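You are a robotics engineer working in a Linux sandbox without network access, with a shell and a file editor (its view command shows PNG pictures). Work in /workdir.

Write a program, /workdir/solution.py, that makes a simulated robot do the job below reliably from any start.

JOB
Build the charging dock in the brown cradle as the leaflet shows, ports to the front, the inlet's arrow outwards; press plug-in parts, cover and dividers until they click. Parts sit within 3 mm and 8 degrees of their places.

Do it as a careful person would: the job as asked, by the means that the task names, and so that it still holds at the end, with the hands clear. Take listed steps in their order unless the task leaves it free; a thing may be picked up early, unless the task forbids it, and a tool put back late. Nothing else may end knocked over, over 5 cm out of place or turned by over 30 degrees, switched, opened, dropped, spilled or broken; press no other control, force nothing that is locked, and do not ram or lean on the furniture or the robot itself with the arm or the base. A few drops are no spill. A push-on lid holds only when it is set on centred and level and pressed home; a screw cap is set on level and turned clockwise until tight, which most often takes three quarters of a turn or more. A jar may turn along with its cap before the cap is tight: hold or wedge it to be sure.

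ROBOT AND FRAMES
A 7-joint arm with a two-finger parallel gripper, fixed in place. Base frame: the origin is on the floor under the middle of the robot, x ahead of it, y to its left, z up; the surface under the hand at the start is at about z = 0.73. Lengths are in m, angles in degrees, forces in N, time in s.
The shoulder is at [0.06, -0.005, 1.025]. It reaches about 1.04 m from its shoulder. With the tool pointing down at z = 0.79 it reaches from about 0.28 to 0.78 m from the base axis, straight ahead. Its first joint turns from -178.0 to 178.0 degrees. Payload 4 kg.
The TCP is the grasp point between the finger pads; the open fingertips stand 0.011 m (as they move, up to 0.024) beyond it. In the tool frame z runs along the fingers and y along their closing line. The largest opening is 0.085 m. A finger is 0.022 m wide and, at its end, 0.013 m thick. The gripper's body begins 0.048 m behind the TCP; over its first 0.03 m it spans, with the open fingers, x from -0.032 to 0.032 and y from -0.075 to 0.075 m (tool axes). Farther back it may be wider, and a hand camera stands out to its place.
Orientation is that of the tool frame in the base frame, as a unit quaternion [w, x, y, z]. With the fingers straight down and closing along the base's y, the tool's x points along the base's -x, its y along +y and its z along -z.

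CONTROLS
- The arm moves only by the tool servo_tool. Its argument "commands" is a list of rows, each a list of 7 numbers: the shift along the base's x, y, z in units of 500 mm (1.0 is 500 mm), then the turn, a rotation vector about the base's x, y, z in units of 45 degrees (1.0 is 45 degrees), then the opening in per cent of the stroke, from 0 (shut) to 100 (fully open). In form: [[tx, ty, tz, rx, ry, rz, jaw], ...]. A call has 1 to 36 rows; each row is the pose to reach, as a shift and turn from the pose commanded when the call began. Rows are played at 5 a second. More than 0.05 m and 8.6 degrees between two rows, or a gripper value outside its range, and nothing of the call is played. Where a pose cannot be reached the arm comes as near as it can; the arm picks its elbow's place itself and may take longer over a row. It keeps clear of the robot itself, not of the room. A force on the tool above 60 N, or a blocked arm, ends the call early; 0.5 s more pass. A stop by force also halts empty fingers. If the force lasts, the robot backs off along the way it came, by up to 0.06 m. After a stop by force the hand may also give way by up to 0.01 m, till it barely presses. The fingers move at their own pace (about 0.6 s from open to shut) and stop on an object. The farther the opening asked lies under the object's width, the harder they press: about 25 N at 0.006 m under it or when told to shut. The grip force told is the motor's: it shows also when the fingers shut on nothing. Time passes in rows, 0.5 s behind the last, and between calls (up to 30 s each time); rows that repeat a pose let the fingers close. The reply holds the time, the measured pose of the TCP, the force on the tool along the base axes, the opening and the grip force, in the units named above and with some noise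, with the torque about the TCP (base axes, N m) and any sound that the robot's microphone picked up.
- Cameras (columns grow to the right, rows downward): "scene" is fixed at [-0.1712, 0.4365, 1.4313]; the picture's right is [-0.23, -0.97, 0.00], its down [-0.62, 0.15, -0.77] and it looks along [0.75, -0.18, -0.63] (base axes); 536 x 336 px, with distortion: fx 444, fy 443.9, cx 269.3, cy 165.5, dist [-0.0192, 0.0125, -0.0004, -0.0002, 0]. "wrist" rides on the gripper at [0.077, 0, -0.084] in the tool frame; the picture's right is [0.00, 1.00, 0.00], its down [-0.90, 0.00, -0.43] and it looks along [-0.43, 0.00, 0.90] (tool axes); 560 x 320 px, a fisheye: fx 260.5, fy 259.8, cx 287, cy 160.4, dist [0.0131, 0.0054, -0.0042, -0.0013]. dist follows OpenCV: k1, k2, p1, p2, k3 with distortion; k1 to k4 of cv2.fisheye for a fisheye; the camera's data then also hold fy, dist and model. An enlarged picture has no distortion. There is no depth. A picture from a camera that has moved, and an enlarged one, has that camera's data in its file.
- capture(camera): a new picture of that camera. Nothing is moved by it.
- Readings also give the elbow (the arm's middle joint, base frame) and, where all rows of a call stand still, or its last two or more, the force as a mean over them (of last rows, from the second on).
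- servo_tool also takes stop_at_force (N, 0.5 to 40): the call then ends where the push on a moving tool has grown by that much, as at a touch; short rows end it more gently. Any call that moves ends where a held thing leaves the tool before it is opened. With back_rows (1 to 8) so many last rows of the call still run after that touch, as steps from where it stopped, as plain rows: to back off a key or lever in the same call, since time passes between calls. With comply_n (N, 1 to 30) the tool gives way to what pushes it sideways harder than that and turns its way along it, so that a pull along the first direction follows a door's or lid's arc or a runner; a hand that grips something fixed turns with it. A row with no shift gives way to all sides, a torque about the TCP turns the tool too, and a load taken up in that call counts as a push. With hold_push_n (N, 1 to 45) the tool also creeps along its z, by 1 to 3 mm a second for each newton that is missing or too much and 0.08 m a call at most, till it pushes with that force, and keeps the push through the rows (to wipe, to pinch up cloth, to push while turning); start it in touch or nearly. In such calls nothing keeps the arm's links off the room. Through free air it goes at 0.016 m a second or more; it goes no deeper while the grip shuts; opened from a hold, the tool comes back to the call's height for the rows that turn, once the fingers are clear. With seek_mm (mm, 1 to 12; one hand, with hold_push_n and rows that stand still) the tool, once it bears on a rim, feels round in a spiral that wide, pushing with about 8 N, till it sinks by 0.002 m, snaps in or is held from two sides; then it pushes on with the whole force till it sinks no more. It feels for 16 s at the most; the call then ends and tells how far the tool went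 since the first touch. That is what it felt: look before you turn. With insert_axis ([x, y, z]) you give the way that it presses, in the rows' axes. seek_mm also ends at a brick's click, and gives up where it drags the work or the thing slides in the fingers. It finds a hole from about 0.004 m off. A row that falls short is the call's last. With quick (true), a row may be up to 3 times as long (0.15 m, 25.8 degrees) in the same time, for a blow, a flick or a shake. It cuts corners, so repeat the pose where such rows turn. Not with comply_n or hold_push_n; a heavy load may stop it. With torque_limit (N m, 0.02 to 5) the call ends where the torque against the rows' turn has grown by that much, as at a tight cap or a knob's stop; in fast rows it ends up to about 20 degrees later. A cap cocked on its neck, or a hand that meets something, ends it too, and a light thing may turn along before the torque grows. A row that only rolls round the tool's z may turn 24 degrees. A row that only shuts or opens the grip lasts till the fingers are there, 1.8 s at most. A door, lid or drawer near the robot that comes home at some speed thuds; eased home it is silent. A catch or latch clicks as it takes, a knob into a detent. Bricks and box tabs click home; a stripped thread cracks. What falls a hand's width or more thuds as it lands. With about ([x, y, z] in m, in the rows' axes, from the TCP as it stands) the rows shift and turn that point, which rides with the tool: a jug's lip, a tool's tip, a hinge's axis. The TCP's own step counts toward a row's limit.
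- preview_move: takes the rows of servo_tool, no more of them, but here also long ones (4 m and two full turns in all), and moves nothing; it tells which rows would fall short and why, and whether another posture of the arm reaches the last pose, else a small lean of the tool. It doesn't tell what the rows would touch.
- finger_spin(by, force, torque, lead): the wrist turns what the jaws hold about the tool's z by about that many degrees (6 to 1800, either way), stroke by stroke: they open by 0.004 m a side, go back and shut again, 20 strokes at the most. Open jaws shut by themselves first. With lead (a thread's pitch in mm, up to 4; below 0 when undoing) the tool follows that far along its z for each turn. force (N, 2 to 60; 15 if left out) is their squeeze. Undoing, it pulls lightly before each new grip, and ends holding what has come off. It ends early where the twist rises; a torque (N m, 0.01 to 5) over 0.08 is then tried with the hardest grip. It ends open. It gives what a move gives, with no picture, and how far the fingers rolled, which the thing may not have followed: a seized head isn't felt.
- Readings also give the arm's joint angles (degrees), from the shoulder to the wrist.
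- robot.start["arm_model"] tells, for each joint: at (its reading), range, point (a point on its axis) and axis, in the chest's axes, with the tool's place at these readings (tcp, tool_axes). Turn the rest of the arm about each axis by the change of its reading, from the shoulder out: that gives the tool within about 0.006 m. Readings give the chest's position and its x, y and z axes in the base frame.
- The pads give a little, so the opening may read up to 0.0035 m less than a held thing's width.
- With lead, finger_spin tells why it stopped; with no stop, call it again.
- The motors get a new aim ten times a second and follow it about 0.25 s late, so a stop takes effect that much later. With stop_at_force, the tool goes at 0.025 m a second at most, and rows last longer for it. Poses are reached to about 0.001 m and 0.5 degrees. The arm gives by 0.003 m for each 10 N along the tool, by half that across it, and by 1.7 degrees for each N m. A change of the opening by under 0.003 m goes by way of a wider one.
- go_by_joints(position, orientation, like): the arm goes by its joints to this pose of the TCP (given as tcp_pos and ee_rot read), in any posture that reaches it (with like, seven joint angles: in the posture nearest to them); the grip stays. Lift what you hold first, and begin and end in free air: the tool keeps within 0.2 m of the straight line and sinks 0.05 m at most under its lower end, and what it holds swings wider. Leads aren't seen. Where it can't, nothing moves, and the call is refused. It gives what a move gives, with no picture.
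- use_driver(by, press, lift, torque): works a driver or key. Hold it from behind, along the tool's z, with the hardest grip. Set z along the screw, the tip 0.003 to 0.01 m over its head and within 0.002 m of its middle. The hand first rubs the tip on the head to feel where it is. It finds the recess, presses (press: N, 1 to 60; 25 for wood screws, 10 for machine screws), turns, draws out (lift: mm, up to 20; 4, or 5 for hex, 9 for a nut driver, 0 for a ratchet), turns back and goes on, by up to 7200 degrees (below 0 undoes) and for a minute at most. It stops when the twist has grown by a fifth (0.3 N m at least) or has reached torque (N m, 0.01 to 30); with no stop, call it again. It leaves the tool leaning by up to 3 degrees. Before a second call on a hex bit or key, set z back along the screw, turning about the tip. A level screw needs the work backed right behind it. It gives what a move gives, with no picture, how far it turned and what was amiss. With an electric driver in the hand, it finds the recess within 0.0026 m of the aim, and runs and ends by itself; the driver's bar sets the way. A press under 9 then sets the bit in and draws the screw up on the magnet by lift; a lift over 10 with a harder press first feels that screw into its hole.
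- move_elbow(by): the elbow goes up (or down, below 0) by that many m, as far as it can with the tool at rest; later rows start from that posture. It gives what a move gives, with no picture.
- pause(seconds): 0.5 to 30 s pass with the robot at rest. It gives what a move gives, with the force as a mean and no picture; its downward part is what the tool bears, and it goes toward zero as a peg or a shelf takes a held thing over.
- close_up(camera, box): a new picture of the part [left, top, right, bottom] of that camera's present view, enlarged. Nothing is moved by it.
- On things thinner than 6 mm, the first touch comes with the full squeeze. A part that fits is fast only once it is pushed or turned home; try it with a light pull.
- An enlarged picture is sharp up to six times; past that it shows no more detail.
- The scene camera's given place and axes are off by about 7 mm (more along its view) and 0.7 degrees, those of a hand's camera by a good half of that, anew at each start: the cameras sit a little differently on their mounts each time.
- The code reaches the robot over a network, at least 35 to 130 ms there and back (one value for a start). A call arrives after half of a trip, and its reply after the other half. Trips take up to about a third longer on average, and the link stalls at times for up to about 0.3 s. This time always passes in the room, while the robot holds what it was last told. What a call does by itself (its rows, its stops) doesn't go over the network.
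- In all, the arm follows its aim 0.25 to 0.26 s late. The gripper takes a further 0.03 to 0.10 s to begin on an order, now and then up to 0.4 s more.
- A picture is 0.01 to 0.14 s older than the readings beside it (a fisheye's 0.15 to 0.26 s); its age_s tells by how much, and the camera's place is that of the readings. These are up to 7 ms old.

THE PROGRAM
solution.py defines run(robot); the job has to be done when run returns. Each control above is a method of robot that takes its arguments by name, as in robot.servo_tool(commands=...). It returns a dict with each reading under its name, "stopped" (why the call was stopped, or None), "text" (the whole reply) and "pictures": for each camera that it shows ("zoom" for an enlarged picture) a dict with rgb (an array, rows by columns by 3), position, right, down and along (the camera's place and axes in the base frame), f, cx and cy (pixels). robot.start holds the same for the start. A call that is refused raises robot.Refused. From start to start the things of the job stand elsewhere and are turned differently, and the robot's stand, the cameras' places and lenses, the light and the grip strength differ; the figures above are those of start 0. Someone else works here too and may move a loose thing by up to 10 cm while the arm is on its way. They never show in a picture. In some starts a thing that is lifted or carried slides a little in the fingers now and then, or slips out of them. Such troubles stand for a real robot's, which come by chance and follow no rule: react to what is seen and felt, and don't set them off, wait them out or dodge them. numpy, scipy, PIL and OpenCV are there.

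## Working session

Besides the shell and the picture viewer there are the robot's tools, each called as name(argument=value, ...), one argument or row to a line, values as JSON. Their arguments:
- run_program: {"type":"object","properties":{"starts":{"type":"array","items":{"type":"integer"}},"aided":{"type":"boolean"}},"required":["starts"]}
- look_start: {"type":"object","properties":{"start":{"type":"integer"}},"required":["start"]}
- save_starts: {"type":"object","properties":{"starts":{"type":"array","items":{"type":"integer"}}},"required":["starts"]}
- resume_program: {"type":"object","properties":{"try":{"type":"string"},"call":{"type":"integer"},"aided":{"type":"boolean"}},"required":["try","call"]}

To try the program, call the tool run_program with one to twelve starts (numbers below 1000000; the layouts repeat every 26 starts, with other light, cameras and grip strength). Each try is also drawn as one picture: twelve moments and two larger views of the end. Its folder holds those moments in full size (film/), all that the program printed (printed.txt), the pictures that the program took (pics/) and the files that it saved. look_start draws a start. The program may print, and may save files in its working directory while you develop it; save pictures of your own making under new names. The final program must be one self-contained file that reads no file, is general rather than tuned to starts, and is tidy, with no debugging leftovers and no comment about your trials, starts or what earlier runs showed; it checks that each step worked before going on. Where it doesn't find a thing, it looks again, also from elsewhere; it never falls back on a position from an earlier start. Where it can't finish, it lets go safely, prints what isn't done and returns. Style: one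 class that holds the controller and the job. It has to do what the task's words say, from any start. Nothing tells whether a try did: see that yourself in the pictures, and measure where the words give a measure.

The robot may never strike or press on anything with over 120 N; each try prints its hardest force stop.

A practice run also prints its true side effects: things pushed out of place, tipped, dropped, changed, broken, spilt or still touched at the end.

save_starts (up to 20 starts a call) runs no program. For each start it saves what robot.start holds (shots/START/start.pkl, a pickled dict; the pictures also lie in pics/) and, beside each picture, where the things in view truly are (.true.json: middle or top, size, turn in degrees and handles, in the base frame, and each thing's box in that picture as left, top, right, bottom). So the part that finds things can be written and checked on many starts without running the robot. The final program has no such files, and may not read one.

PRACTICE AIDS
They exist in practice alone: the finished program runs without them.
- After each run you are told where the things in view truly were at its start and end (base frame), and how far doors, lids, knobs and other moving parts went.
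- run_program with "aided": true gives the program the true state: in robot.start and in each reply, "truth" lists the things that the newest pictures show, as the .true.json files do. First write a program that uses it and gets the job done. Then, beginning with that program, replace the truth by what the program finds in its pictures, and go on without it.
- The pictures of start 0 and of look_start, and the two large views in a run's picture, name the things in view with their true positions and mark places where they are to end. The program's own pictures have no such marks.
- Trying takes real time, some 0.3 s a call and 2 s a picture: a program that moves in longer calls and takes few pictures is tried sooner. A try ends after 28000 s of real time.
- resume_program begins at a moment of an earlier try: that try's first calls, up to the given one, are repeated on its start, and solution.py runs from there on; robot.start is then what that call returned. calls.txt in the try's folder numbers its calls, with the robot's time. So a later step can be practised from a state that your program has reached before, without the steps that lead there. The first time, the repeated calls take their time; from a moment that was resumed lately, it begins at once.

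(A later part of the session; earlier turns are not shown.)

```bash
cd /workdir; cat src/70_handle.py
```

```text
    # ------------------------------------------------------------ handling

    def confirm(self, thing, views):
        """Looks at a thing from over it, sharpens its pose and returns whether it is still there."""
        shape, screens = thing.shape, self.obstacles(thing)[1:]
        self.settle()
        view = self.snap(apply(thing.pose, shape.middle), 60 + shape.size.max())
        score, T = best_fit(shape, [thing.pose], [view], screens, (1, 1, 0.5, 1, 1, 3))
        trace('hover', thing.kind, 'verdict %.2f' % score, 'change', differ(thing.pose, T, at=shape.middle), 'view', view.number)
        if score < 0.45 or np.linalg.norm(apply(T, shape.middle) - apply(thing.pose, shape.middle)) > 2:
            return False
        T = fit(shape, thing.pose, views + [view], screens, (1.2, 0.7))
        if angle_between(T, levelled(shape, T)) < 2.5:
            T = fit(shape, levelled(shape, T), views + [view], screens, (0.7,), (levelled(shape, T), np.eye(3), (2, 2, 2, 0.1, 0.1, 3)))
        thing.pose = T
        return True

    def let_go(self, opening):
        """Opens the fingers and draws them away."""
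        self.set_opening(opening)
        self.held = None
        self.move(drawn_back(self.aim), 40)
        self.rise(18)

    def pick(self, thing, move, views):
        """Grips a thing as planned and lifts it."""
        opening = move.width + 2 * move.margins[0]
        self.set_opening(opening)
        self.travel(hovering(thing.pose @ move.grip), [thing.pose @ move.grip])
        if not self.confirm(thing, views):
            raise Trouble(f'the {thing.kind} has moved')
        goal = thing.pose @ move.grip
        self.move(drawn_back(goal), 50)
        self.feel(goal, 5, 20)
        if np.linalg.norm(self.tool[:3, 3] - goal[:3, 3]) > 2:
            self.let_go(opening)
            raise Trouble(f'the fingers met something at the {thing.kind}')
        self.set_opening(0)
        self.settle()
        trace('gripped', thing.kind, 'width %.1f for %.1f' % (self.width, move.width), 'off', differ(goal, self.tool))
        least = thing.shape.size.min() if move.rough else move.width
        if not least - min(3, least / 2) < self.width < move.width + 1.5:
            self.let_go(opening)
            raise Trouble(f'the fingers did not close well on the {thing.kind}')
        thing.in_hand = shifted(inverse(move.grip), (inverse(self.tool) @ goal)[:3, 3] * (1, 0, 1))
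        self.held, thing.width = thing, self.width
        thing.first = self.snap(apply(thing.pose, thing.shape.middle) - (0, 0, 15), 130).number
        if not self.rise(18, 25, stop_at_force=12) and self.holds():
            self.let_go(opening)
            raise Trouble(f'the {thing.kind} is stuck')
        self.rise(27)

    def holds(self):
        """Whether the held thing is still between the fingers; notes where it is, or where it fell."""
        thing = self.held
        thing.pose = self.tool @ thing.in_hand
        if self.width > 0.5 * min(thing.width, thing.shape.size.min()):
            return True
        print(f'The {thing.kind} has slipped out.')
        self.held, thing.fell = None, True
        thing.pose = shifted(thing.pose, (0, 0, self.bench[2, 3] + 10 - apply(thing.pose, thing.shape.middle)[2]))
        return False

    def check_hold(self, view):
        """Brings the held thing's pose in the hand up to date."""
        thing = self.held
        T = view.tool @ thing.in_hand
        U = fit(thing.shape, T, [view], NO_BOXES, (2, 1.2, 0.7), (T, view.tool[:3, :3], (0.5, 0.2, 0.5, 0.5, 2, 0.5)))
        trace('hold', thing.kind, '%.2f -> %.2f' % (support(thing.shape, T, [view]), support(thing.shape, U, [view])),
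              differ(T, U, view.tool, thing.shape.middle), 'view', thing.first, view.number, 'true', true_slide(thing.kind, T, view.tool))
        view.items = [(thing.kind, T)]

    def refit(self, host, view):
        """Brings the pose of a thing that takes a part up to date."""
        screens = np.vstack([self.obstacles(host)[1:], placed(self.held.shape.boxes, view.tool @ self.held.in_hand)])
        play = 4 if host.kind == 'tray' else 1.5
        T = fit(host.shape, host.pose, [view], screens, (play, play / 2, 0.7, 0.7), (host.pose, np.eye(3), (play / 2, play / 2, 0.02, 0.01, 0.01, 0.4)))
        trace('refit', host.kind, differ(host.pose, T), '%.2f' % support(host.shape, T, [view], screens))
        if host.kind == 'tray' and support(host.shape, T, [view], screens) < 0.3:
            self.find_tray(self.survey())
            raise Trouble('the tray was not where it had been')
        host.pose = T
        view.items.append((host.kind, T))

    def insert(self, goal, seat):
        """Lowers the held thing into its seat, feeling for the way in; returns whether it is home."""
        snaps = self.snaps

        def height():
            return self.tool[2, 3] - goal[2, 3]

        def home():
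            return self.snaps > snaps if seat.clicks else height() < seat.depth / 2

        def press(force):
            if self.feel(shifted(self.aim, (0, 0, -height() - 4 - 0.35 * force)), force, 8):
                self.move(shifted(self.aim, (0, 0, self.tool[2, 3] - self.aim[2, 3])), 20)

        def wriggle(force, reach):
            self.play(np.zeros(3), np.zeros(3), [0] * 3, hold_push_n=force, seek_mm=reach, insert_axis=[0, 0, -1])

        def short_by(low, high):
            return not home() and low < height() < high and self.held and self.holds()

        if self.feel(shifted(goal, (0, 0, seat.depth + 4)), 4, 25):
            press(4)
        if short_by(-9, seat.depth - 0.5):
            press(10 if seat.clicks else 7)
        if short_by(seat.depth - 1.5, seat.depth + 8):
            wriggle(8, 3)
        for force in (16, 24) if seat.clicks else (7,):
            if short_by(-9, seat.depth - 0.5):
                press(force)
        if short_by(-9, seat.depth + 8):
            wriggle(16 if seat.clicks else 8, 4)
        if home() and not seat.clicks and height() > 1.5:
            press(6)
        return home()

    def put(self, thing, move):
        """Sets the held thing down at its planned place, presses it home if it clicks there, and lets go."""
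        place, seat = move.place, move.place.seat
        for attempt in range(3):
            goal = place.pose @ inverse(thing.in_hand)
            above = shifted(goal, (0, 0, 28 + (seat.depth if seat else 6)))
            if attempt:
                self.rise(above[2, 3] - self.aim[2, 3], 25)
            else:
                self.travel(above, [goal])
            self.settle()
            if not self.held or not self.holds():
                raise Trouble(f'the {thing.kind} is no longer in the hand')
            if not seat:
                self.goal = goal
                if self.feel(shifted(goal, (0, 0, 8)), 3, 25):
                    self.feel(shifted(goal, (0, 0, -10)), 3, 10)
                break
            view = self.snap(apply(thing.pose, thing.shape.middle) - (0, 0, 15), 130)
            self.check_hold(view)
            self.refit(place.host, view)
            place.pose = place.host.pose @ place.local
            goal = self.goal = place.pose @ inverse(thing.in_hand)
            self.move(shifted(goal, (0, 0, seat.depth + 20)), 40)
            if self.insert(goal, seat):
                break
        else:
            self.goal = None
            self.rise(40, 25)
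            raise Trouble(f'the {thing.kind} would not go into the {seat.host}')
        thing.pose, self.goal = self.tool @ thing.in_hand, None
        trace('put', thing.kind, differ(place.pose, thing.pose))
        self.let_go(max(thing.width, move.width) + 2 * move.margins[1])
        thing.pose = place.pose

    def is_seated(self, thing):
        """Looks from over a thing, and in doubt from the sides, whether it sits where it should."""
        shape, screens, size = thing.shape, self.obstacles(thing)[1:], 60 + thing.shape.size.max()
        middle = apply(thing.pose, shape.middle)
        self.settle()
        views = [self.snap(middle, size)]
        while True:
            score, T = best_fit(shape, [thing.pose], views, screens, (1, 1, 0.05, 0.1, 0.1, 1.5))
            trace('after', thing.kind, differ(thing.pose, T), '%.2f %.2f lead %.2f' % (support(shape, T, views, screens), score, lead(thing.kind, T, views, screens)), 'view', views[-1].number)
            views[-1].items = [(thing.kind, T)]
            near = np.linalg.norm(T[:3, 3] - thing.pose[:3, 3]) < 2.5 and angle_between(T, thing.pose) < 5
            right_way = lead(thing.kind, T, views, screens) > (0.08 if thing.kind == 'inlet' else -0.05)
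            if near and score > 0.35 and support(shape, T, views, screens) > 0.5 and (right_way or thing.kind in EITHER_WAY):
                thing.pose = T if thing.kind in LARGE else thing.pose
                return True
            if len(views) == 3:
                return False
            views.append(self.look(apply(thing.pose, shape.hull), size, 200, 20, views, [thing]))

    def shift(self, thing, move, views):
        """Carries out a move; after a trouble with it, the same grip is shunned."""
        trace('plan', thing.kind, '>', move.place.seat and move.place.seat.host, 'rough' * move.rough, 'cost %.1f' % move.cost, 'w %.1f' % move.width, 'margins', np.array(move.margins),
              'tilts %.0f %.0f' % tuple(180 - tilt_of(T @ move.grip) for T in (thing.pose, move.place.pose)))
        thing.failed.append(move.grip)
        self.pick(thing, move, views)
        self.put(thing, move)
        thing.failed.pop()

    def put_aside(self):
        """Sets down whatever is still in the hand."""
        self.settle()
        if self.held and self.holds():
            thing = self.held
            grip = Record(tools=inverse(thing.in_hand)[None], widths=np.array([thing.width]), weakness=np.zeros(1), own=NO_BOXES, rough=False)
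            move = self.plan(thing, [], grip)
            grip.rough = True
            move = move or self.plan(thing, [], grip)
            if move is None:
                raise Trouble(f'there is no place to put the {thing.kind} down')
            self.put(thing, move)

    # ------------------------------------------------------------ the job

    def next_move(self, thing, goals):
        """A move towards the goals, or else one that brings the thing out to where it can be gripped well."""
        move = self.plan(thing, goals, grips_of(thing.kind))
        if (move is None or move.cost > 6 * REGRIP) and thing.kind not in LARGE:
            move = self.plan(thing, [], grabs_of(thing.shape, thing.pose)) or move
        return move

    def make_room(self, thing):
        """Puts aside the nearest loose neighbour of a thing that cannot be gripped."""
        boxes = placed(thing.shape.boxes, thing.pose)
        others = [(gap(boxes, placed(t.shape.boxes, t.pose), 80), t) for t in self.loose() if t is not thing and t.pose is not None]
        for distance, other in sorted(others, key=lambda found: found[0])[:3]:
            if distance < 80:
                views = self.locate(other)
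                move = self.next_move(other, [])
                if move:
                    return self.shift(other, move, views)
        raise Trouble(f'there is no way to grip the {thing.kind}')

    def bring(self, thing, step=None):
        """Brings a thing to a step's seat, regripping it on the way if need be; without a step, puts it aside."""
        for _ in range(6):
            views = self.locate(thing)
            goals = self.places_for([step], thing.kind, thing.kind in EITHER_WAY) if step else []
            if any(np.abs(apply(thing.pose, thing.shape.hull) - apply(g.pose, thing.shape.hull)).max() < 1.5 for g in goals):
                return
            move = self.next_move(thing, goals)
            if move is None:
                self.make_room(thing)
                continue
            self.shift(thing, move, views)
            if step is None or move.place.seat is step:
                return
        raise Trouble(f'the {thing.kind} could not be brought to its place')

    def fit_part(self, step):
        """Does one step of the leaflet."""
        self.put_aside()
        for thing in self.loose():
            if thing.fell:
                self.locate(thing)
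        shape = SHAPES[step.kind]
        room = placed(box(shape.middle + (0, 0, 20), shape.size + (10, 10, 40)), self.one(step.host).pose @ step.pose)
        for thing in self.loose():
            if thing.kind != step.kind and thing.pose is not None and gap(placed(thing.shape.boxes, thing.pose), room) < 0:
                self.bring(thing)

        def trouble_with(thing):
            if thing.pose is None:
                return np.inf
            boxes = placed(thing.shape.boxes, thing.pose)
            return len(thing.failed) + tilt_of(thing.pose) / 90 - gap(boxes, self.obstacles(thing, self.one('tray'))[1:]) / 25 - 9 * (gap(boxes, room, 40) < 40)

        thing = min(self.loose(step.kind), key=trouble_with)
        self.bring(thing, step)
        if not self.is_seated(thing):
            raise Trouble(f'the {thing.kind} does not sit in its place')
        thing.seat = step

    def persist(self, task, *arguments, tries):
        """Does a task, anew after each trouble; returns whether it was done."""
        for _ in range(tries):
            try:
                task(*arguments)
                return True
            except (Trouble, self.robot.Refused) as trouble:
                print('Trouble:', trouble)
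        return False

    def retire(self):
        """Lets go and takes the hand away from the work."""
        self.put_aside()
        self.travel(self.home)

    def build(self):
        to_do = list(STEPS)
        if self.persist(self.find_workplace, tries=3):
            while to_do and self.persist(self.fit_part, to_do[0], tries=9):
                to_do.pop(0)
            self.persist(self.retire, tries=2)
        print('Not fitted: ' + ', '.join(step.kind for step in to_do) if to_do else 'The dock is built.')


def run(robot):
    DockBuilder(robot).build()
```

```bash
cd /workdir; cat src/10_geom.py src/15_arm.py src/20_shapes.py src/25_models.py
```

```text
import functools
import itertools
from types import SimpleNamespace as Record

import cv2
import numpy as np
from scipy import ndimage
from scipy.spatial.transform import Rotation

cv2.setNumThreads(1)


# ---------------------------------------------------------------- geometry

def turn(axis, degrees):
    """Rotation matrix about axis 0, 1 or 2."""
    c, s = np.cos(np.radians(degrees)), np.sin(np.radians(degrees))
    i, j = (axis + 1) % 3, (axis + 2) % 3
    R = np.eye(3)
    R[i, i], R[i, j], R[j, i], R[j, j] = c, -s, s, c
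    return R


def pose(p=(0, 0, 0), R=np.eye(3)):
    T = np.eye(4)
    T[:3, :3], T[:3, 3] = R, p
    return T


def flat(x, y, z=0.0, yaw=0.0):
    """A level pose."""
    return pose((x, y, z), turn(2, yaw))


def inverse(T):
    return pose(-T[:3, :3].T @ T[:3, 3], T[:3, :3].T)


def apply(T, points):
    return np.asarray(points, float) @ T[:3, :3].T + T[:3, 3]


def shifted(T, d):
    return pose(T[:3, 3] + d, T[:3, :3])


def rotation(vector):
    """Rotation matrix of a rotation vector in degrees."""
    return Rotation.from_rotvec(vector, degrees=True).as_matrix()


def rotation_vector(R):
    return Rotation.from_matrix(R).as_rotvec(degrees=True)


def angle_between(A, B):
    return np.degrees(np.arccos(np.clip((np.sum(A[:3, :3] * B[:3, :3]) - 1) / 2, -1, 1)))


def yaw_of(T):
    return np.degrees(np.arctan2(T[1, 0], T[0, 0]))


def tilt_of(T):
    return np.degrees(np.arccos(np.clip(T[2, 2], -1, 1)))


def wrapped(degrees):
    return (degrees + 180) % 360 - 180


def dot(a, b):
    return np.einsum('...i,...i', a, b)


def length(v):
    return np.sqrt(dot(v, v))


def unit(v):
    return v / np.maximum(length(v), 1e-9)[..., None]


# A set of boxes is an array of rows: middle (3), half sizes (3), axes (3 x 3, row by row).

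SIGNS = np.array(list(itertools.product((-1.0, 1.0), repeat=3)))
NO_BOXES = np.zeros((0, 15))


def box(middle, size, R=np.eye(3)):
    return np.concatenate([middle, np.divide(size, 2), np.ravel(R)])[None]


def placed(boxes, T):
    """Boxes moved by a pose; or each of several sets of boxes moved by its own pose."""
    R = T[..., None, :3, :3]
    middles, axes = (R @ boxes[..., :3, None])[..., 0] + T[..., None, :3, 3], R @ boxes[..., 6:].reshape(*boxes.shape[:-1], 3, 3)
    return np.concatenate([middles, boxes[..., 3:6], axes.reshape(*boxes.shape[:-1], 9)], -1)


def grown(boxes, by):
    return np.hstack([boxes[:, :3], boxes[:, 3:6] + by, boxes[:, 6:]])


def corners(boxes):
    axes = boxes[:, 6:].reshape(-1, 3, 3)
    return boxes[:, None, :3] + (SIGNS * boxes[:, None, 3:6]) @ axes.transpose(0, 2, 1)


def gaps(first, second, far=25.0):
    """For each of the first boxes, its distance from the second ones by separating axes; below 0 where they overlap."""
    least = np.full(len(first), float(far))
    spans = [(np.abs(b[:, 6:].reshape(-1, 3, 3)) @ b[:, 3:6, None])[..., 0] for b in (first, second)]
    for other, reach in zip(second, spans[1]):
        near = np.nonzero((np.abs(first[:, :3] - other[:3]) - spans[0] - reach).max(1) < least)[0]
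        if len(near):
            A, B = first[near, 6:].reshape(-1, 3, 3).transpose(0, 2, 1), other[6:].reshape(3, 3).T
            across = np.cross(A[:, :, None], B).reshape(-1, 9, 3)
            across = np.where(np.linalg.norm(across, axis=2, keepdims=True) > 0.05, unit(across), A[:, :1])
            axes = np.concatenate([A, np.broadcast_to(B, A.shape), across], 1)
            room = (np.abs(axes @ (first[near, :3] - other[:3])[..., None])
                    - np.abs(axes @ A.transpose(0, 2, 1)) @ first[near, 3:6, None] - np.abs(axes @ B.T) @ other[3:6, None])
            least[near] = np.minimum(least[near], room.max((1, 2)))
    return least


def gap(first, second, far=25.0):
    """The least distance between two sets of boxes."""
    return gaps(*sorted((first, second), key=len, reverse=True), far).min(initial=far)


def hidden(points, eye, boxes):
    """Which points have one of the boxes between them and the eye."""
    if not len(points):
        return np.zeros(0, bool)
    axes = boxes[:, 6:].reshape(-1, 3, 3)
    start = np.einsum('bi,bij->jb', eye - boxes[:, :3], axes)[..., None]

    def crossed(these, ends, margin):
        way, half = axes[these].transpose(2, 0, 1) @ (ends - eye).T + 1e-9, boxes[these, 3:6].T[..., None] + margin
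        a, b = (-half - start[:, these]) / way, (half - start[:, these]) / way
        enter, leave = np.minimum(a, b).max(0), np.maximum(a, b).min(0)
        return (enter < leave) & (enter < 1) & (leave > 0)

    middle = points.mean(0, keepdims=True)
    near = crossed(slice(None), middle, length(points - middle).max())[:, 0]
    return crossed(near, points, 0).any(0)


# ---------------------------------------------------------------- arm and hand

UPPER_ARM, FOREARM, WRIST_TO_TCP = 420.8, 314.3, 309.5
SWIVELS = np.array([0.0, 12, -12, 25, -25, 40, -40])
CAMERA_AXES = np.array([[0, 1, 0], [-0.9019, 0, -0.4319], [-0.4319, 0, 0.9019]]).T
CAMERA_ON_TOOL = pose((77, 0, -84), Rotation.from_matrix(CAMERA_AXES).as_matrix())
STROKE = 85.0


def turns(axis, degrees):
    """Rotation matrices about axis 0, 1 or 2, for an array of angles."""
    c, s = np.cos(np.radians(degrees)), np.sin(np.radians(degrees))
    i, j = (axis + 1) % 3, (axis + 2) % 3
    R = np.zeros(np.shape(degrees) + (3, 3))
    R[..., axis, axis], R[..., i, i], R[..., i, j], R[..., j, i], R[..., j, j] = 1, c, -s, s, c
    return R


def pointing(heading, pitch):
    """The tool's axes, with the camera behind it and the fingers pitched from straight down towards the heading."""
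    return turn(2, heading) @ turn(1, -pitch) @ np.diag([-1.0, 1, -1])


def tool_at(arm, q):
    """The tool's pose at these joint angles, leaving out the links' small sideways offsets."""
    upper = turn(2, q[0]) @ turn(1, q[1])
    lower = upper @ turn(2, -q[2]) @ turn(1, q[3])
    R = lower @ turn(2, -q[4]) @ turn(1, q[5]) @ turn(2, 180 - q[6])
    return pose(arm.shoulder + UPPER_ARM * upper[:, 2] + FOREARM * lower[:, 2] + WRIST_TO_TCP * R[:, 2], R)


def postures(arm, tools, spare=5):
    """Joint angles for tool poses, one set for each elbow swivel and wrist flip, and the strain of each set.

    The strain is infinite unless all joints have so many degrees to spare and the arm stays ahead of the camera's mast.
    """
    tools = np.reshape(tools, (-1, 4, 4))
    wrist = tools[:, :3, 3] - WRIST_TO_TCP * tools[:, :3, 2] - arm.shoulder
    reach = np.linalg.norm(wrist, axis=1)

    def angle(cosine):
        return np.degrees(np.arccos(np.clip(cosine, -1, 1)))

    def euler(R):
        return (np.degrees(np.arctan2(R[..., 1, 2], R[..., 0, 2])), angle(R[..., 2, 2]),
                -np.degrees(np.arctan2(R[..., 2, 1], -R[..., 2, 0])))

    elbow = angle((reach ** 2 - UPPER_ARM ** 2 - FOREARM ** 2) / (2 * UPPER_ARM * FOREARM))[:, None]
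    inner = angle((UPPER_ARM ** 2 + reach ** 2 - FOREARM ** 2) / (2 * UPPER_ARM * reach))[:, None]
    line = turns(2, np.degrees(np.arctan2(wrist[:, 1], wrist[:, 0]))) @ turns(1, angle(wrist[:, 2] / reach))
    upper = line[:, None] @ turns(2, SWIVELS) @ turns(1, -inner)
    hand = (upper @ turns(1, elbow)).swapaxes(-1, -2) @ tools[:, None, :3, :3] @ turn(2, 180)
    q = np.stack([*euler(upper), elbow + 0 * SWIVELS, *euler(hand)], -1) * (1, 1, 1, 1, -1, 1, 1)
    q = np.concatenate([q, wrapped(q * (1, 1, 1, 1, 1, -1, 1) + (0, 0, 0, 0, 180, 0, 180))], 1)
    room = np.minimum(q - arm.limits[:, 0], arm.limits[:, 1] - q)
    room[..., 3] = np.minimum(q[..., 3] - 10, arm.limits[3, 1] - q[..., 3])
    ahead = np.tile(np.minimum(UPPER_ARM * upper[..., 0, 2], wrist[:, :1]), 2) + arm.shoulder[0]
    room = np.concatenate([room, np.abs(q[..., 5:6]) - 6, np.abs(q[..., 1:2]), 5 + ahead[..., None] / 4], -1)
    strain = np.maximum(20 - room, 0).sum(-1) / 15 + np.tile(np.abs(SWIVELS), 2) / 40 + np.abs(q[..., 4]) / 150
    fit = (room.min(-1) > spare) & (np.hypot(wrist[:, 0], wrist[:, 1]) > 205 + 5 * spare)[:, None]
    return q, np.where(fit, strain, np.inf)


def strain_of(arm, tools):
    """How hard it is to hold each pose; infinite where it is out of reach."""
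    return postures(arm, tools)[1].min(1)


def tip_of(opening):
    """How far the fingertips stand beyond the TCP."""
    return 24.2 - 57.15 + np.sqrt(57.15 ** 2 - (opening / 2 - 6.2) ** 2)


def span(x, y, z):
    """A box from its ranges."""
    return box(np.mean([x, y, z], 1), np.abs(np.diff([x, y, z])[:, 0]))


WRIST = np.vstack([span((-32, 32), (-40, 40), (-100, -48)), span((-45, 45), (-46, 46), (-360, -98)),
                   span((38, 99), (-18, 18), (-130, -84)), span((-55, -30), (-25, 25), (-123, -82)),
                   span((38, 80), (-48, 48), (-170, -135))])


def finger_boxes(opening, shut_to=None):
    """The room that the fingers and their links take while they go from one opening to a smaller one."""
    shut_to = opening if shut_to is None else shut_to
    a, b, tip, back = shut_to / 2, opening / 2, max(tip_of(shut_to), tip_of(opening)), tip_of(opening)
    links = span((-20, 20), (-63 - 0.3 * b, 63 + 0.3 * b), (-100, -42))
    return np.vstack([span((-wide, wide), (side * a, side * outer), depth) for side in (-1, 1)
                      for wide, outer, depth in ((11, b + 8, (tip - 6, tip)), (11, b + 13.5, (back - 38, tip - 5)),
                                                 (20, b + 33, (back - 50, tip - 37)),
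                                                 (20, 50 + 0.6 * b, (-48, tip - 46)))] + [links])


def hand_boxes(opening, shut_to=None):
    return np.vstack([finger_boxes(opening, shut_to), WRIST])


def camera_of(picture):
    axes = np.array([picture['right'], picture['down'], picture['along']]).T
    return pose(1000 * np.array(picture['position']), Rotation.from_matrix(axes).as_matrix())


def outlook(point, heading, slant, distance, up):
    """The tool's pose for looking at a point, so that it lies some degrees above the picture's middle."""
    R = pointing(heading, slant + up - np.degrees(np.arccos(CAMERA_ON_TOOL[2, 2])))
    return pose(point - distance * pointing(heading, slant)[:, 2] - R @ CAMERA_ON_TOOL[:3, 3], R)


def drawn_back(tools):
    """The tool's poses with its fingers just clear of what they would grip."""
    return tools @ flat(0, 0, -28)


def hovering(tools):
    """The tool's poses from which it goes to a grip."""
    return flat(0, 0, 18) @ drawn_back(tools)


# ---------------------------------------------------------------- shapes
# A shape is made of pieces, each with boxes, edges and spots.
# An edge is (start, end, normal of one face, normal of the other face, radius of its rounding).
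# A spot is (point, normal, colour, weight); with a weight below 0 it must not have that colour.

def piece(boxes=NO_BOXES, edges=(), spots=()):
    return Record(boxes=boxes, edges=list(edges), spots=list(spots))


def block(x, y, length, width, z0, z1, radius=0.0, edges='all', solid=True):
    """An upright box, with 'all' its edges, those 'above' its foot, its 'top' ones or 'none'."""
    middle, size, E = np.array([x, y, (z0 + z1) / 2]), np.array([length, width, z1 - z0], float), np.eye(3)
    half, lines = size / 2 - radius, []
    for k, a, b in itertools.product(range(3), (-1, 1), (-1, 1)):
        first, second = a * E[(k + 1) % 3], b * E[(k + 2) % 3]
        if (first + second)[2] >= {'all': -1, 'above': 0, 'top': 1, 'none': 2}[edges]:
            at = middle + half * (first + second)
            lines.append((at - half * E[k], at + half * E[k], first, second, radius))
    return piece(box(middle, size) if solid else NO_BOXES, lines)


def solid(x, y, z):
    return piece(span(x, y, z))


def figure(points, normal=(0, 0, 1)):
    """A closed line on a face."""
    points, normal = np.array(points, float), np.array(normal, float)
    return piece(edges=[(a, b, normal, normal, 0.0) for a, b in zip(points, np.roll(points, -1, 0))])


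def rim(x, y, length, width, z):
    """The edge of a pocket or label on a level face."""
    return figure([(x + a * length / 2, y + b * width / 2, z) for a, b in ((-1, -1), (1, -1), (1, 1), (-1, 1))])


def paint(colour, xs, ys, zs, normal=(0, 0, 1), weight=1.0):
    """A grid of spots."""
    return piece(spots=[(p, normal, colour, weight) for p in itertools.product(*map(np.atleast_1d, (xs, ys, zs)))])


def coat(colour, length, width, z0, z1, inset=1.5, count=3):
    """Spots on all faces of an upright box."""
    ends, spots = np.array([(-length / 2, length / 2), (-width / 2, width / 2), (z0, z1)]), []
    for k, side in itertools.product(range(3), (0, 1)):
        grid = [[ends[i, side]] if i == k else np.linspace(*(ends[i] + (inset, -inset)), count) for i in range(3)]
        spots += paint(colour, *grid, normal=np.eye(3)[k] * (2 * side - 1)).spots
    return piece(spots=spots)


def make_shape(spacing, *pieces, skin=None):
    """Boxes, spots, and points about every spacing mm along the edges; skin is the colour of the first piece."""
    rows = []
    for number, part in enumerate(pieces):
        for a, b, first, second, radius in part.edges:
            steps = length(b - a) / spacing
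            count = max(1, int(round(min(steps, 4 * np.sqrt(steps)))))
            rows += [[*(a + (b - a) * (i + 1) / (count + 1)), *unit(b - a), *first, *second, radius, number]
                     for i in range(count)]
    rows, boxes = np.array(rows), np.vstack([p.boxes for p in pieces])
    spots, normals, colours, weights = map(np.array, zip(*itertools.chain(*(p.spots for p in pieces))))
    hull = corners(boxes).reshape(-1, 3)
    low, high = hull.min(0), hull.max(0)
    return Record(points=rows[:, :3], along=rows[:, 3:6], faces=rows[:, 6:12].reshape(-1, 2, 3), radius=rows[:, 12],
                  spots=spots.astype(float), normals=normals.astype(float), colours=colours, weights=weights,
                  boxes=boxes, hull=hull, middle=(low + high) / 2, size=high - low, skin=skin,
                  body=np.nonzero(rows[:, 13] == 0)[0])


# ---------------------------------------------------------------- the things on the bench
# Each has its origin in the middle of its foot, x to the right and y to the back as it sits in the dock.

SIDES = (-1, 1)
FRONT, BACK, DOWN = (0, -1, 0), (0, 1, 0), (0, 0, -1)
PORT_COLOURS = ('blue', 'orange', 'blue', 'blue', 'orange')
PORT_XS = (-50, -25, 0, 25, 50)
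SLOT_XS = (-66, -22, 22, 66)
TRAY_SLOTS = [(-143.5, 17.1, 4.2)] + [(41 * i, 13.2, 3.6) for i in (-0.5, 0.5, 1.5, 2.5, 3.5)]


def port_shape(colour, wide, high):
    """A module with its blade below and its connector in front."""
    mouth = [(a * wide / 2, -9, 18.4 + b * high / 2) for a, b in ((-1, -1), (1, -1), (1, 1), (-1, 1))]
    return make_shape(2.5, block(0, 0, 18, 14, 6, 26, 0.8), block(0, 0, 12, 2.4, 0, 6, 0.2), figure(mouth, FRONT),
                      solid((-wide / 2, wide / 2), (-9, -7), (18.4 - high / 2, 18.4 + high / 2)),
                      coat(colour, 18, 14, 6, 26, count=2), paint(colour, (-3, 0, 3), 7, 18.4, BACK, 2),
                      paint(colour, (-3, 0, 3), -9, 18.4, FRONT, -2),
                      *[paint('gold', (-3, 3), 1.2 * s, 2.5, (0, s, 0), 0.5) for s in SIDES],
                      *[paint(colour, (-3, 3), 1.2 * s, 2.5, (0, s, 0), -1) for s in SIDES],
                      paint(colour, (-3, 0, 3), 0, 0, DOWN, -2), skin=colour)


def divider_shape():
    """A plate with round upper corners and a tab below; only its rim shows its colour well."""
    arc = [(11 + 12 * np.cos(a), 42 + 12 * np.sin(a)) for a in np.radians(np.linspace(0, 90, 5))]
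    line, plate = [(23, 6), *arc, *[(-y, z) for y, z in arc[::-1]], (-23, 6)], solid((-2.5, 2.5), (-23, 23), (6, 47))
    for a, b in zip(line, line[1:] + line[:1]):
        out = unit(np.array([0, b[1] - a[1], a[0] - b[0]]))
        plate.edges += [(np.array([2.5 * s, *a]), np.array([2.5 * s, *b]), np.array([s, 0.0, 0]), out, 0.0) for s in SIDES]
        if min(a[1], b[1]) > 30:
            plate.spots.append(((0, *np.mean([a, b], 0)), out, 'teal', 1.0))
    return make_shape(3, plate, solid((-2.5, 2.5), (-17, 17), (6, 54)), solid((-2.5, 2.5), (-15, 15), (0, 6)),
                      *[paint(colour, 2.5 * s, (-14, 0, 14), (16, 30, 44), (s, 0, 0), weight)
                        for s in SIDES for colour, weight in (('beige', -0.2), ('teal', 0.15))])


SLOPE = pose((0, 0, 2), turn(0, 60))
SHEET = apply(SLOPE, [(-210, 2, 0), (210, 2, 0), (210, 297, 0), (-210, 297, 0)])

SHAPES = dict(
    leaflet=make_shape(
        8, figure(SHEET, SLOPE[:3, 2]), piece(placed(span((-210, 210), (0, 297), (-250, 0)), SLOPE)),
        *[paint('white', (-203, 203), s / 2, 2 + 0.866 * s, SLOPE[:3, 2]) for s in (8, 40, 80, 120)],
        paint('green', (-222, 222), (0, 20), 0), paint('green', (-200, -160, 160, 200), -8, 0)),
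    cradle=make_shape(
        6, block(0, 0, 222, 90, 0, 16, 0.3, 'top', False), rim(0, 0, 189.6, 59.6, 14), rim(0, -39, 50.2, 9.2, 16),
        solid((-111, 111), (-45, 45), (0, 8)), *[solid((-111, 111), (29.8 * s, 45 * s), (8, 16)) for s in SIDES],
        *[solid((94.8 * s, 111 * s), (-30, 30), (8, 16)) for s in SIDES],
        paint('brown', np.linspace(-106, 106, 11), 39, 16), paint('brown', (-106, -80, -50, 50, 80, 106), -39, 16),
        paint('brown', (-106, 106), (-20, 0, 20), 16), paint('brown', (-70, -25, 25, 70), 0, 8),
        paint('brown', (-22, 0, 22), -39, 16, weight=-1)),
    tray=make_shape(
        6, block(0, 0, 345, 110, 0, 14, 0, 'top'), rim(-140.7, 24, 19.6, 25.6, 14),
        rim(-46.9, 24, 12, 31.5, 14), *[rim(x, -33, 19.6, 15.7, 14) for x in (-102.5, -61.5)],
        *[rim(x, -33, length, width, 14) for x, length, width in TRAY_SLOTS],
        paint('beige', np.linspace(-167, 167, 9), (-50, -12, 50), 14),
        paint('beige', np.linspace(-160, 160, 5), (-63, 63), 14, weight=-0.5),
        paint('beige', (-181, 181), (-40, 0, 40), 14, weight=-1)),
    case=make_shape(
        4, block(0, 0, 188, 58, 0, 11, 0.8, 'top', False), block(0, 0, 183.2, 53.4, 11, 17.5, 0, 'top', False),
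        rim(5, 0, 131, 47.2, 16.3), rim(-65.5, 0, 3.6, 47.2, 16.3), rim(-79.5, 0, 19.5, 25, 16.3),
        rim(83.2, 0, 11.6, 30.9, 16.3), solid((-94, 94), (-29, 29), (0, 4)),
        *[solid((-94, 94), (23.6 * s, 29 * s), (0, 11)) for s in SIDES],
        *[solid((-91.6, 91.6), (23.6 * s, 26.7 * s), (11, 17.5)) for s in SIDES],
        *[solid(x, (-24, 24), (0, 17.5)) for x in ((-91.6, -89.3), (-69.7, -67.3), (-63.7, -60.5), (70.5, 77.4), (89, 91.6))],
        *[solid(x, (y * s, 24 * s), (0, 17.5)) for s in SIDES for x, y in (((-90, -69), 12.5), ((77, 90), 15.5))],
        paint('grey', np.linspace(-50, 60, 6), (-12, 12), 7), paint('grey', (-88, -76, 74, 88), (-22, 22), 17.5),
        paint('grey', np.linspace(-60, 60, 5), (-26, 26), 17.5)),
    board=make_shape(
        3, block(0, 0, 130, 46, 0, 1.6, 0, 'top'), *[block(x, -15.5, 19, 9, 1.6, 9, 0.4, 'above') for x in PORT_XS],
        *[rim(x, -15.5, 12.8, 3.3, 7.9) for x in PORT_XS], block(-50.8, 12.6, 23, 10, 1.6, 9.3, 0.4, 'above'),
        block(0, 11, 16, 20.5, 1.6, 17.6, 1.5, 'above'), block(0, 11, 23.7, 14, 1.6, 16.3, 0.3, 'above'),
        *[block(26 * s, 12.5, 10, 4, 1.6, 13.6, 0.5, 'above') for s in SIDES], solid((40, 63), (7, 19), (1.6, 15)),
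        *[paint(c, (x - 7, x + 7), (-19, -12), 9) for x, c in zip(PORT_XS, PORT_COLOURS)],
        paint('red', (-59, -43), (9, 16), 9.3), paint('yellow', (-4, 4), (5, 11, 17), 17.6)),
    cover=make_shape(
        4, block(0, 0, 188, 58, 0, 36, 0, 'above'), *[rim(x, 0, 5.75, 30.75, 35.2) for x in SLOT_XS],
        paint('white', (-89, -78, -44, 0, 44, 78, 89), (-24, 0, 24), 36), paint('white', SLOT_XS, (-8, 8), 36, weight=-1),
        paint('recess', np.add(PORT_XS, 5), -29, 17.5, FRONT, 3), paint('recess', np.subtract(PORT_XS, 5), 29, 17.5, BACK, -3)),
    blue=port_shape('blue', 13.2, 5.5),
    orange=port_shape('orange', 8.5, 3.2),
    fuse=make_shape(2.5, block(0, 0, 22, 11, 6, 25, 0.8), block(0, 0, 16, 3, 0, 6, 0.2), coat('red', 22, 11, 6, 25, count=2),
                    *[paint('red', (-4, 4), 1.5 * s, 2.5, (0, s, 0), -1) for s in SIDES],
                    paint('red', (-4, 0, 4), 0, 0, DOWN, -2), skin='red'),
    sink=make_shape(
        2.5, block(0, 0, 18, 14, 0, 18, 0.3, solid=False), solid((-9, 9), (-7, 7), (0, 26)),
        *[block(3.36 * i - 8.4, 0, 1.2, 14, 18, 26, 0, 'above', False) for i in range(6)],
        paint('fins', (-6, -2, 2, 6), (-4, 0, 4), 26), *[paint('fins', (-5, 0, 5), 7 * s, 23, (0, s, 0), 0.5) for s in SIDES]),
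    inlet=make_shape(
        2.5, block(0, 0, 18.6, 24, 0, 25.6, 0.5), figure([(-6.4, 0, 25.6), (4.1, 5.5, 25.6), (4.1, -5.5, 25.6)]),
        coat('dark', 18.6, 24, 0, 25.6, count=2), paint('mark', -3, (-4, 4), 25.6, weight=-2),
        paint('mark', 2.6, (-3, 0, 3), 25.6, weight=2), paint('mark', (-3, -0.5), 0, 25.6, weight=2),
        paint('mark', (-2, 0, 2), (-1, 1), 0, DOWN, -2), paint('slate', 0, (-9, 9), 0, DOWN), skin='dark'),
    fan=make_shape(2.5, block(0, 0, 10, 30, 0, 30, 0.5), coat('dark', 10, 30, 0, 30, count=2),
                   paint('slate', (-2, 2), (-6, 0, 6), 30), skin='dark'),
    wall=make_shape(3, block(0, 0, 3, 46, 0, 33.5, 0.3), coat('yellow', 3, 46, 8, 33.5), skin='yellow'),
    divider=divider_shape())

LARGE = ('tray', 'case', 'cover', 'board')

# What gives each kind away: a colour, at about this height and over about this size.
SIGNS_OF = dict(tray=('beige', 14, 80), cover=('white', 36, 50), case=('grey', 8, 50), board=('yellow', 17, 14), blue=('blue', 17, 16),
                orange=('orange', 20, 16), fuse=('red', 20, 14), inlet=('dark', 24, 20), fan=('slate', 30, 13),
                sink=('fins', 27, 14), wall=('yellow', 8, 20), divider=('teal', 10, 25))


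def seat(kind, host, x, y, z, depth, clicks=False):
    """A place for a part in its host's frame; the part slides in over this depth."""
    return Record(kind=kind, host=host, pose=flat(x, y, z), depth=depth, clicks=clicks)


STEPS = [seat('case', 'cradle', 0, 0, 8, 8), seat('board', 'case', 5, 0, 7.2, 10.3),
         seat('fan', 'case', 83.2, 0, 4, 13.5), seat('wall', 'case', -65.5, 0, 3.6, 13.9), seat('inlet', 'case', -79.5, 0, 4, 13.5),
         *[seat('sink', 'board', x, 12.5, 1.9, 11.7, True) for x in (-26, 26)], seat('fuse', 'board', -50.8, 12.6, 3.3, 6, True),
         *[seat(colour, 'board', x, -15.5, 3, 6, True) for colour, x in zip(PORT_COLOURS, PORT_XS)],
         seat('cover', 'case', 0, 0, 11, 6.5, True), *[seat('divider', 'cover', x, 0, 30, 6, True) for x in SLOT_XS]]
STANDS = [seat('wall', 'tray', -94, 24, 5, 9), *[seat('divider', 'tray', 47 * i, 24, 8, 6) for i in range(4)],
          seat('fuse', 'tray', TRAY_SLOTS[0][0], -33, 8, 6),
          *[seat(colour, 'tray', x, -33, 8, 6) for colour in ('blue', 'orange') for x, _, _ in TRAY_SLOTS]]
COUNTS = dict(cover=1, case=1, board=1, blue=3, orange=2, fuse=1, inlet=1, fan=1, sink=2, wall=1, divider=4)
EITHER_WAY = ('fan', 'wall', 'sink', 'fuse', 'divider')
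TELLING_AXES = dict(cover=1, blue=1, orange=1, inlet=2)
BLADED = ('blue', 'orange', 'fuse')

# The workplace, seen from the cradle: the table, the room's wall and the chargers under test.
TABLE = span((-700, 900), (-260, 330), (-40, 0))
FURNITURE = np.vstack([span((-700, 900), (270, 400), (0, 900)), span((345, 900), (90, 320), (0, 110)),
                       span((360, 900), (-40, 90), (0, 30))])
TABLE_HEIGHT = 730.0
WORK_AREA = ((-390, 365), (-248, 215))
STATIONS = ((0, -10, 0), (-270, 70, 0), (-260, -130, 0), (-20, -150, 0), (240, -140, 0), (230, 20, 0))
BY_CRADLE = dict(cradle=np.eye(4), tray=flat(-110, -125), leaflet=flat(0, 60.5))
BENCH = make_shape(
    20, block(0, 0, 222, 90, 0, 16, 0, 'top'), block(-110, -125, 345, 110, 0, 14, 0, 'top'),
    paint('brown', np.linspace(-100, 100, 7), (-30, 0, 34), 14, weight=2),
    paint('beige', np.linspace(-270, 50, 8), (-168, -140), 14),
    paint('green', np.linspace(-270, 100, 8), -208, 0), paint('green', (135, 200), (-40, 20), 0),
    *[paint('white', np.linspace(-190, 190, 6), 60 + s / 2, 0.866 * s, (0, -0.866, 0.5)) for s in (30, 150, 260)])
```

```bash
cd /workdir; cat src/30_edges.py src/40_grips.py
```

```text
# ---------------------------------------------------------------- fitting shapes to pictures

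def make_view(rgb, camera, f, cx, cy, distance, hand=NO_BOXES):
    """A pinhole picture of things at about this distance; hand holds boxes in the camera's frame that block it."""
    view = Record(rgb=rgb, camera=np.eye(4), f=f, middle=np.array([cx, cy]), size=np.array(rgb.shape[1::-1]),
                  distance=distance, covered=np.zeros(rgb.shape[:2], np.uint8), layers={})
    for points in corners(hand):
        cv2.fillConvexPoly(view.covered, cv2.convexHull(project(view, points)[0].astype(np.int32)), 255)
    view.camera = camera
    return view


def blurred(view, grade=0):
    if grade not in view.layers:
        view.layers[grade] = cv2.GaussianBlur(view.rgb.astype(np.float32), (0, 0), (0.8, 1.5, 3.0)[grade])
    return view.layers[grade]


def project(view, points):
    """Pixels and depths of points."""
    local = view.camera[:3, :3].T @ points.reshape(-1, 3).T - (view.camera[:3, 3] @ view.camera[:3, :3])[:, None]
    pixels = local[:2] * (view.f / np.maximum(local[2], 1.0)) + view.middle[:, None]
    return pixels.T.reshape(*points.shape[:-1], 2), local[2].reshape(points.shape[:-1])


def sample(image, pixels):
    """Values of an image at pixels of any shape."""
    count = pixels.size // 2
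    at = np.zeros((count // 256 + 1, 256, 2), np.float32)
    at.reshape(-1, 2)[:count] = pixels.reshape(-1, 2)
    values = cv2.remap(image, at, None, cv2.INTER_LINEAR, borderMode=cv2.BORDER_REPLICATE)
    return values.reshape((-1,) + image.shape[2:])[:count].reshape(pixels.shape[:-1] + image.shape[2:])


def open_to(view, points):
    """Pixels of points, and which of them the picture holds clear of its border and of the hand."""
    pixels, depth = project(view, points)
    x, y = pixels[..., 0], pixels[..., 1]
    inside = (x > 3) & (y > 3) & (x < view.size[0] - 4) & (y < view.size[1] - 4) & (depth > 20)
    return pixels, inside & (sample(view.covered, pixels) == 0)


def outline(shape, T, view, screens=NO_BOXES):
    """The points of a shape's edges that a view shows, with the edges' normals in the picture."""
    R, eye = T[:3, :3], view.camera[:3, 3]
    points, along = apply(T, shape.points), shape.along @ R.T
    first, second = shape.faces[:, 0] @ R.T, shape.faces[:, 1] @ R.T
    rays = unit(points - eye)
    facing = -np.stack([dot(first, rays), dot(second, rays)])
    crease = facing.min(0) > 0
    side = unit(np.cross(along, rays))
    side *= np.sign(dot(side, first + second))[:, None]
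    points = points + shape.radius[:, None] * np.where(crease[:, None], unit(first + second), side)
    pixels, depth = project(view, points)
    keep = (facing.max(0) > 0.02) & ~(crease & (facing.min(0) < 0.1)) & open_to(view, points)[1]
    index = np.nonzero(keep & (np.abs(dot(along, rays)) < 0.97))[0]
    screens = np.vstack([grown(placed(shape.boxes, T), -0.45), screens])
    on_face = dot(first, second)[:, None]
    index = index[~hidden((points + 1.5 * on_face * first)[index], eye, screens)]
    tangent = unit(project(view, points[index] + 0.1 * along[index])[0] - pixels[index])
    return Record(index=index, points=points[index], pixels=pixels[index], depth=depth[index], tangent=tangent,
                  normal=tangent[:, ::-1] * (-1, 1), crease=crease[index])


def match_edges(shape, T, view, screens, reach):
    """For each outline point, the way (mm) to the picture's edge within reach and how that edge moves with it."""
    seen = outline(shape, T, view, screens)
    if not len(seen.index):
        return None
    scale = view.f / seen.depth
    step = np.maximum(reach * scale / 7, 0.45)
    image = blurred(view, int(np.searchsorted((1.3, 2.6), step.mean())))
    offsets = np.arange(-9, 10) * step[:, None]
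    line = seen.pixels[:, None] + offsets[..., None] * seen.normal[:, None]
    spread = (np.maximum(step, 1.5)[:, None] * seen.tangent)[:, None]
    profile = sample(image, np.stack([line - spread, line, line + spread])).mean(0)
    slope = length(profile[:, 2:] - profile[:, :-2])
    strength = slope / (length(profile[:, 1:-1]) + 60) / np.minimum(step, 1.0)[:, None]
    peak = (slope[:, 1:-1] >= slope[:, :-2]) & (slope[:, 1:-1] > slope[:, 2:])
    merit = peak * np.sqrt(np.minimum(strength[:, 1:-1], 0.25)) * np.exp(-0.5 * (np.arange(-7, 8) / 5.5) ** 2)
    rows, best = np.arange(len(merit)), merit.argmax(1) + 1
    before, at, after = (slope[rows, best + k] for k in (-1, 0, 1))
    fine = np.clip(0.5 * (before - after) / np.minimum(before - 2 * at + after, -1e-6), -0.5, 0.5)
    seen.miss = (best - 8 + fine) * step / scale
    seen.weight = np.clip((strength[rows, best] - 0.015) / 0.05, 0, 1) * (merit.max(1) > 0)
    seen.grain = 1 / scale
    slant = dot(seen.normal, seen.pixels - view.middle) / view.f
    seen.pull = np.column_stack([seen.normal, -slant]) @ view.camera[:3, :3].T
    return seen


def twist_rows(seen, about):
    """How the misses change with a shift (mm) and a turn (degrees) about a point."""
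    return np.hstack([seen.pull, np.radians(np.cross(seen.points - about, seen.pull))])


def robust_solve(found, stiffness, off, reach):
    """The change that best makes up for the misses, where springs of this stiffness are stretched by off already."""
    change = np.zeros(len(off))
    for slack in (3, 1.5, 1):
        H, g = stiffness.copy(), -stiffness @ off
        for seen, J in found:
            width = np.maximum(0.45 * reach * slack, 0.9 * seen.grain)
            w = seen.weight / (1 + ((seen.miss - J @ change) / width) ** 2) ** 2 / (0.2 ** 2 + seen.grain ** 2)
            H += J.T @ (J * w[:, None])
            g += J.T @ (w * seen.miss)
        change = np.linalg.solve(H, g)
    return change


def fit(shape, T, views, screens=NO_BOXES, reaches=(3, 2, 1.2, 0.7), prior=None):
    """Moves a shape till its edges lie on those of the views.

    prior is (pose, axes, six standard deviations along and about these axes).
    """
    anchor, axes, spread = prior or (T, np.eye(3), (3, 3, 3, 8, 8, 8))
    frame = np.kron(np.eye(2), axes)
    stiffness = frame @ np.diag(1 / np.square(np.array(spread, float))) @ frame.T
    for reach in reaches:
        about = apply(T, shape.middle)
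        found = [(s, twist_rows(s, about)) for s in (match_edges(shape, T, v, screens, reach) for v in views) if s]
        off = np.concatenate([about - apply(anchor, shape.middle), rotation_vector(T[:3, :3] @ anchor[:3, :3].T)])
        twist = robust_solve(found, stiffness, off, reach)
        T = pose(about + twist[:3], rotation(twist[3:])) @ pose(-about) @ T
    return T


def support(shape, T, views, screens=NO_BOXES):
    """The share of a shape's visible edges that the views bear out."""
    found = [s for s in (match_edges(shape, T, v, screens, 0.8) for v in views) if s]
    hits = sum((s.weight * np.exp(-0.5 * s.miss ** 2 / (0.3 ** 2 + (0.6 * s.grain) ** 2))).sum() for s in found)
    return hits / (sum(len(s.miss) for s in found) + 6)


def calibrate(things, views, mount, reaches):
    """Fits the camera's mount, the table's height and the poses of level things to views from several sides."""
    size = 7 + 3 * len(things)
    stiffness = np.diag(1 / np.square([5, 5, 5, 0.6, 0.6, 0.6, 0.05] + [20] * (size - 7)))
    total = np.zeros(size)
    for reach in reaches:
        found = []
        for view, (i, thing) in itertools.product(views, enumerate(things)):
            screens = np.vstack([placed(t.shape.boxes, t.pose) for t in things if t is not thing])
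            seen = match_edges(thing.shape, thing.pose, view, screens, reach)
            view.layers.clear()
            if seen:
                J = np.zeros((len(seen.miss), size))
                J[:, :6] = -twist_rows(seen, view.camera[:3, 3]) @ np.kron(np.eye(2), view.camera[:3, :3])
                J[:, [7 + 3 * i, 8 + 3 * i, 6, 9 + 3 * i]] = twist_rows(seen, thing.pose[:3, 3])[:, [0, 1, 2, 5]]
                found.append((seen, J))
        change = robust_solve(found, stiffness, total, reach)
        total += change
        mount = mount @ pose(change[:3], rotation(change[3:6]))
        for view in views:
            view.camera = view.tool @ mount
        for thing, (x, y, yaw) in zip(things, change[7:].reshape(-1, 3)):
            thing.pose = pose(thing.pose[:3, 3] + (x, y, change[6]), turn(2, yaw) @ thing.pose[:3, :3])
    return mount


# ---------------------------------------------------------------- grips

PAD = np.array([(x, 0, z) for x in np.arange(-10, 11, 2) for z in np.arange(-23.25, 0, 1.5)])
PAD_CELL = 3.0
MARGINS = (6.0, 3.0, 1.7)

# The boxes by which the large parts are held, with the middle of their weight.
HANDLES = dict(case=(np.vstack([span((-25, 25), (-26.7, 26.7), (11, 17.5)), span((-25, 25), (-29, 29), (0, 11))]), (0, 0, 7)),
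               cover=(span((-25, 25), (-29, 29), (0, 36)), (0, 0, 24)),
               board=(np.vstack([span((-11.85, 11.85), (4, 18), (1.6, 16.3)), span((-8, 8), (0.75, 21.25), (1.6, 16.8))]), (0, 4, 5)))


@functools.cache
def grips_of(kind):
    """The ways to pinch a kind of part: the tool's poses in its frame, the widths and how weak each pinch is."""
    shape = SHAPES[kind]
    handle, weight_at = HANDLES.get(kind, (shape.boxes, shape.boxes[0, :3]))
    hull, rows = corners(handle).reshape(-1, 3), []
    axes = dict(case=(1,), cover=(1,), board=(0, 1)).get(kind, range(3))
    for axis, pitch in itertools.product(axes, range(0, 360, 15)):
        R = np.roll(np.eye(3), axis - 1, 0) @ turn(1, pitch)
        if kind in LARGE and R[2, 2] > -0.7:
            continue
        low, high = (hull @ R[:, 2]).min(), (hull @ R[:, 2]).max()
        depths = np.arange(low + 4.5, min(high + 2, low + 26), 1.75)
        sideways = weight_at @ R[:, 0] + np.array([0, -3, 3, -7, 7] + [-12, 12] * (kind == 'board'))
        tips = np.array([(x, 0, z) for x in sideways for z in depths]) @ R.T
        over = (np.delete(np.abs((tips[:, None] + PAD @ R.T)[:, :, None] - handle[:, :3]) - handle[:, 3:6], axis, 3) < 0).all(3)
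        faces = [np.where(over, s * handle[:, axis] + handle[:, 3 + axis], -99).max(2) for s in SIDES]
        outer = [face.max(1) for face in faces]
        touch = (faces[0] > outer[0][:, None] - 0.3) & (faces[1] > outer[1][:, None] - 0.3) & over.any(2)
        for tip, patch, left, right in zip(tips, touch, *outer):
            if patch.sum() * PAD_CELL >= 15:
                tip[axis], middle = (right - left) / 2, PAD[patch].mean(0)
                lever = np.linalg.norm(np.delete(tip + R @ middle - weight_at, axis) * (1, 1))
                weakness = 70 / (patch.sum() * PAD_CELL) + 0.05 * abs(middle[0]) + lever * (0.1 if kind in LARGE else 0.02)
                T = pose(tip - tip_of(left + right) * R[:, 2], R)
                rows += [(U, left + right, weakness) for U in (T, T @ flat(0, 0, 0, 180))]
    tools, widths, weakness = map(np.array, zip(*rows))
    own = shape.boxes[gaps(shape.boxes, handle) > -3] if kind == 'board' else NO_BOXES
    return Record(tools=tools, widths=widths, weakness=weakness, own=own, rough=False)


def grabs_of(shape, T):
    """Rough ways to pinch a small part as it lies, with the pads askew to its faces."""
    rows = []
    for heading, pitch, roll in itertools.product(range(0, 360, 12), range(-60, 61, 15), range(-30, 31, 10)):
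        R = T[:3, :3].T @ pointing(heading, pitch) @ turn(0, roll)
        across, (x, _, z) = shape.hull @ R[:, 1], shape.boxes[0, :3] @ R
        width, skew = np.ptp(across), np.degrees(np.arccos(min(np.abs(R[:, 1]).max(), 1)))
        rows += [(pose(R @ (x, across.min() + width / 2, z + beyond - tip_of(width)), R), width, skew / 6 + 6 / (beyond + 1.5))
                 for beyond in (0, 2.5, 5)]
    tools, widths, weakness = map(np.array, zip(*rows))
    return Record(tools=tools, widths=widths, weakness=weakness, own=NO_BOXES, rough=True)


@functools.cache
def hand_round(width, margin):
    return hand_boxes(min(width + 2 * margin, STROKE), width)


def room_for(tools, widths, margin, around):
    """The clearance of the hand at each of many poses, with its fingers a margin away from widths."""
    hands = np.array([hand_round(width, margin) for width in widths.round(1)])
    return gaps(placed(hands, tools).reshape(-1, 15), around, 7).reshape(len(tools), -1).min(1)


def grip_costs(arm, grips, T, around, among=True):
    """For each grip, how awkward it is on a part at a pose (infinite where it cannot be), and the fingers' best margin."""
    tools, around = T @ grips.tools, np.vstack([around, placed(grips.own, T)])
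    costs, best = np.full(len(tools), np.inf), np.zeros(len(tools))
    index = np.nonzero((tools[:, 2, 2] < -0.2) & among)[0]
    on_the_way = (tools[index], hovering(tools[index]), flat(0, 0, 45) @ tools[index])
    strain = np.max([strain_of(arm, poses) for poses in on_the_way], 0) + 3 * (1 + tools[index, 2, 2])
    open_yet = np.isfinite(strain)
    for margin in MARGINS:
        index, strain = index[open_yet], strain[open_yet]
        if not len(index):
            break
        room = np.minimum(room_for(tools[index], grips.widths[index], margin, around), margin)
        cost = np.where(room > 0.3, 3 / (np.abs(room) + 0.3) + strain, np.inf)
        best[index] = np.where(cost < costs[index], margin, best[index])
        costs[index] = np.minimum(cost, costs[index])
        open_yet = (room < 0.6 * margin) & (room > 1 - margin)
    return costs, best
```

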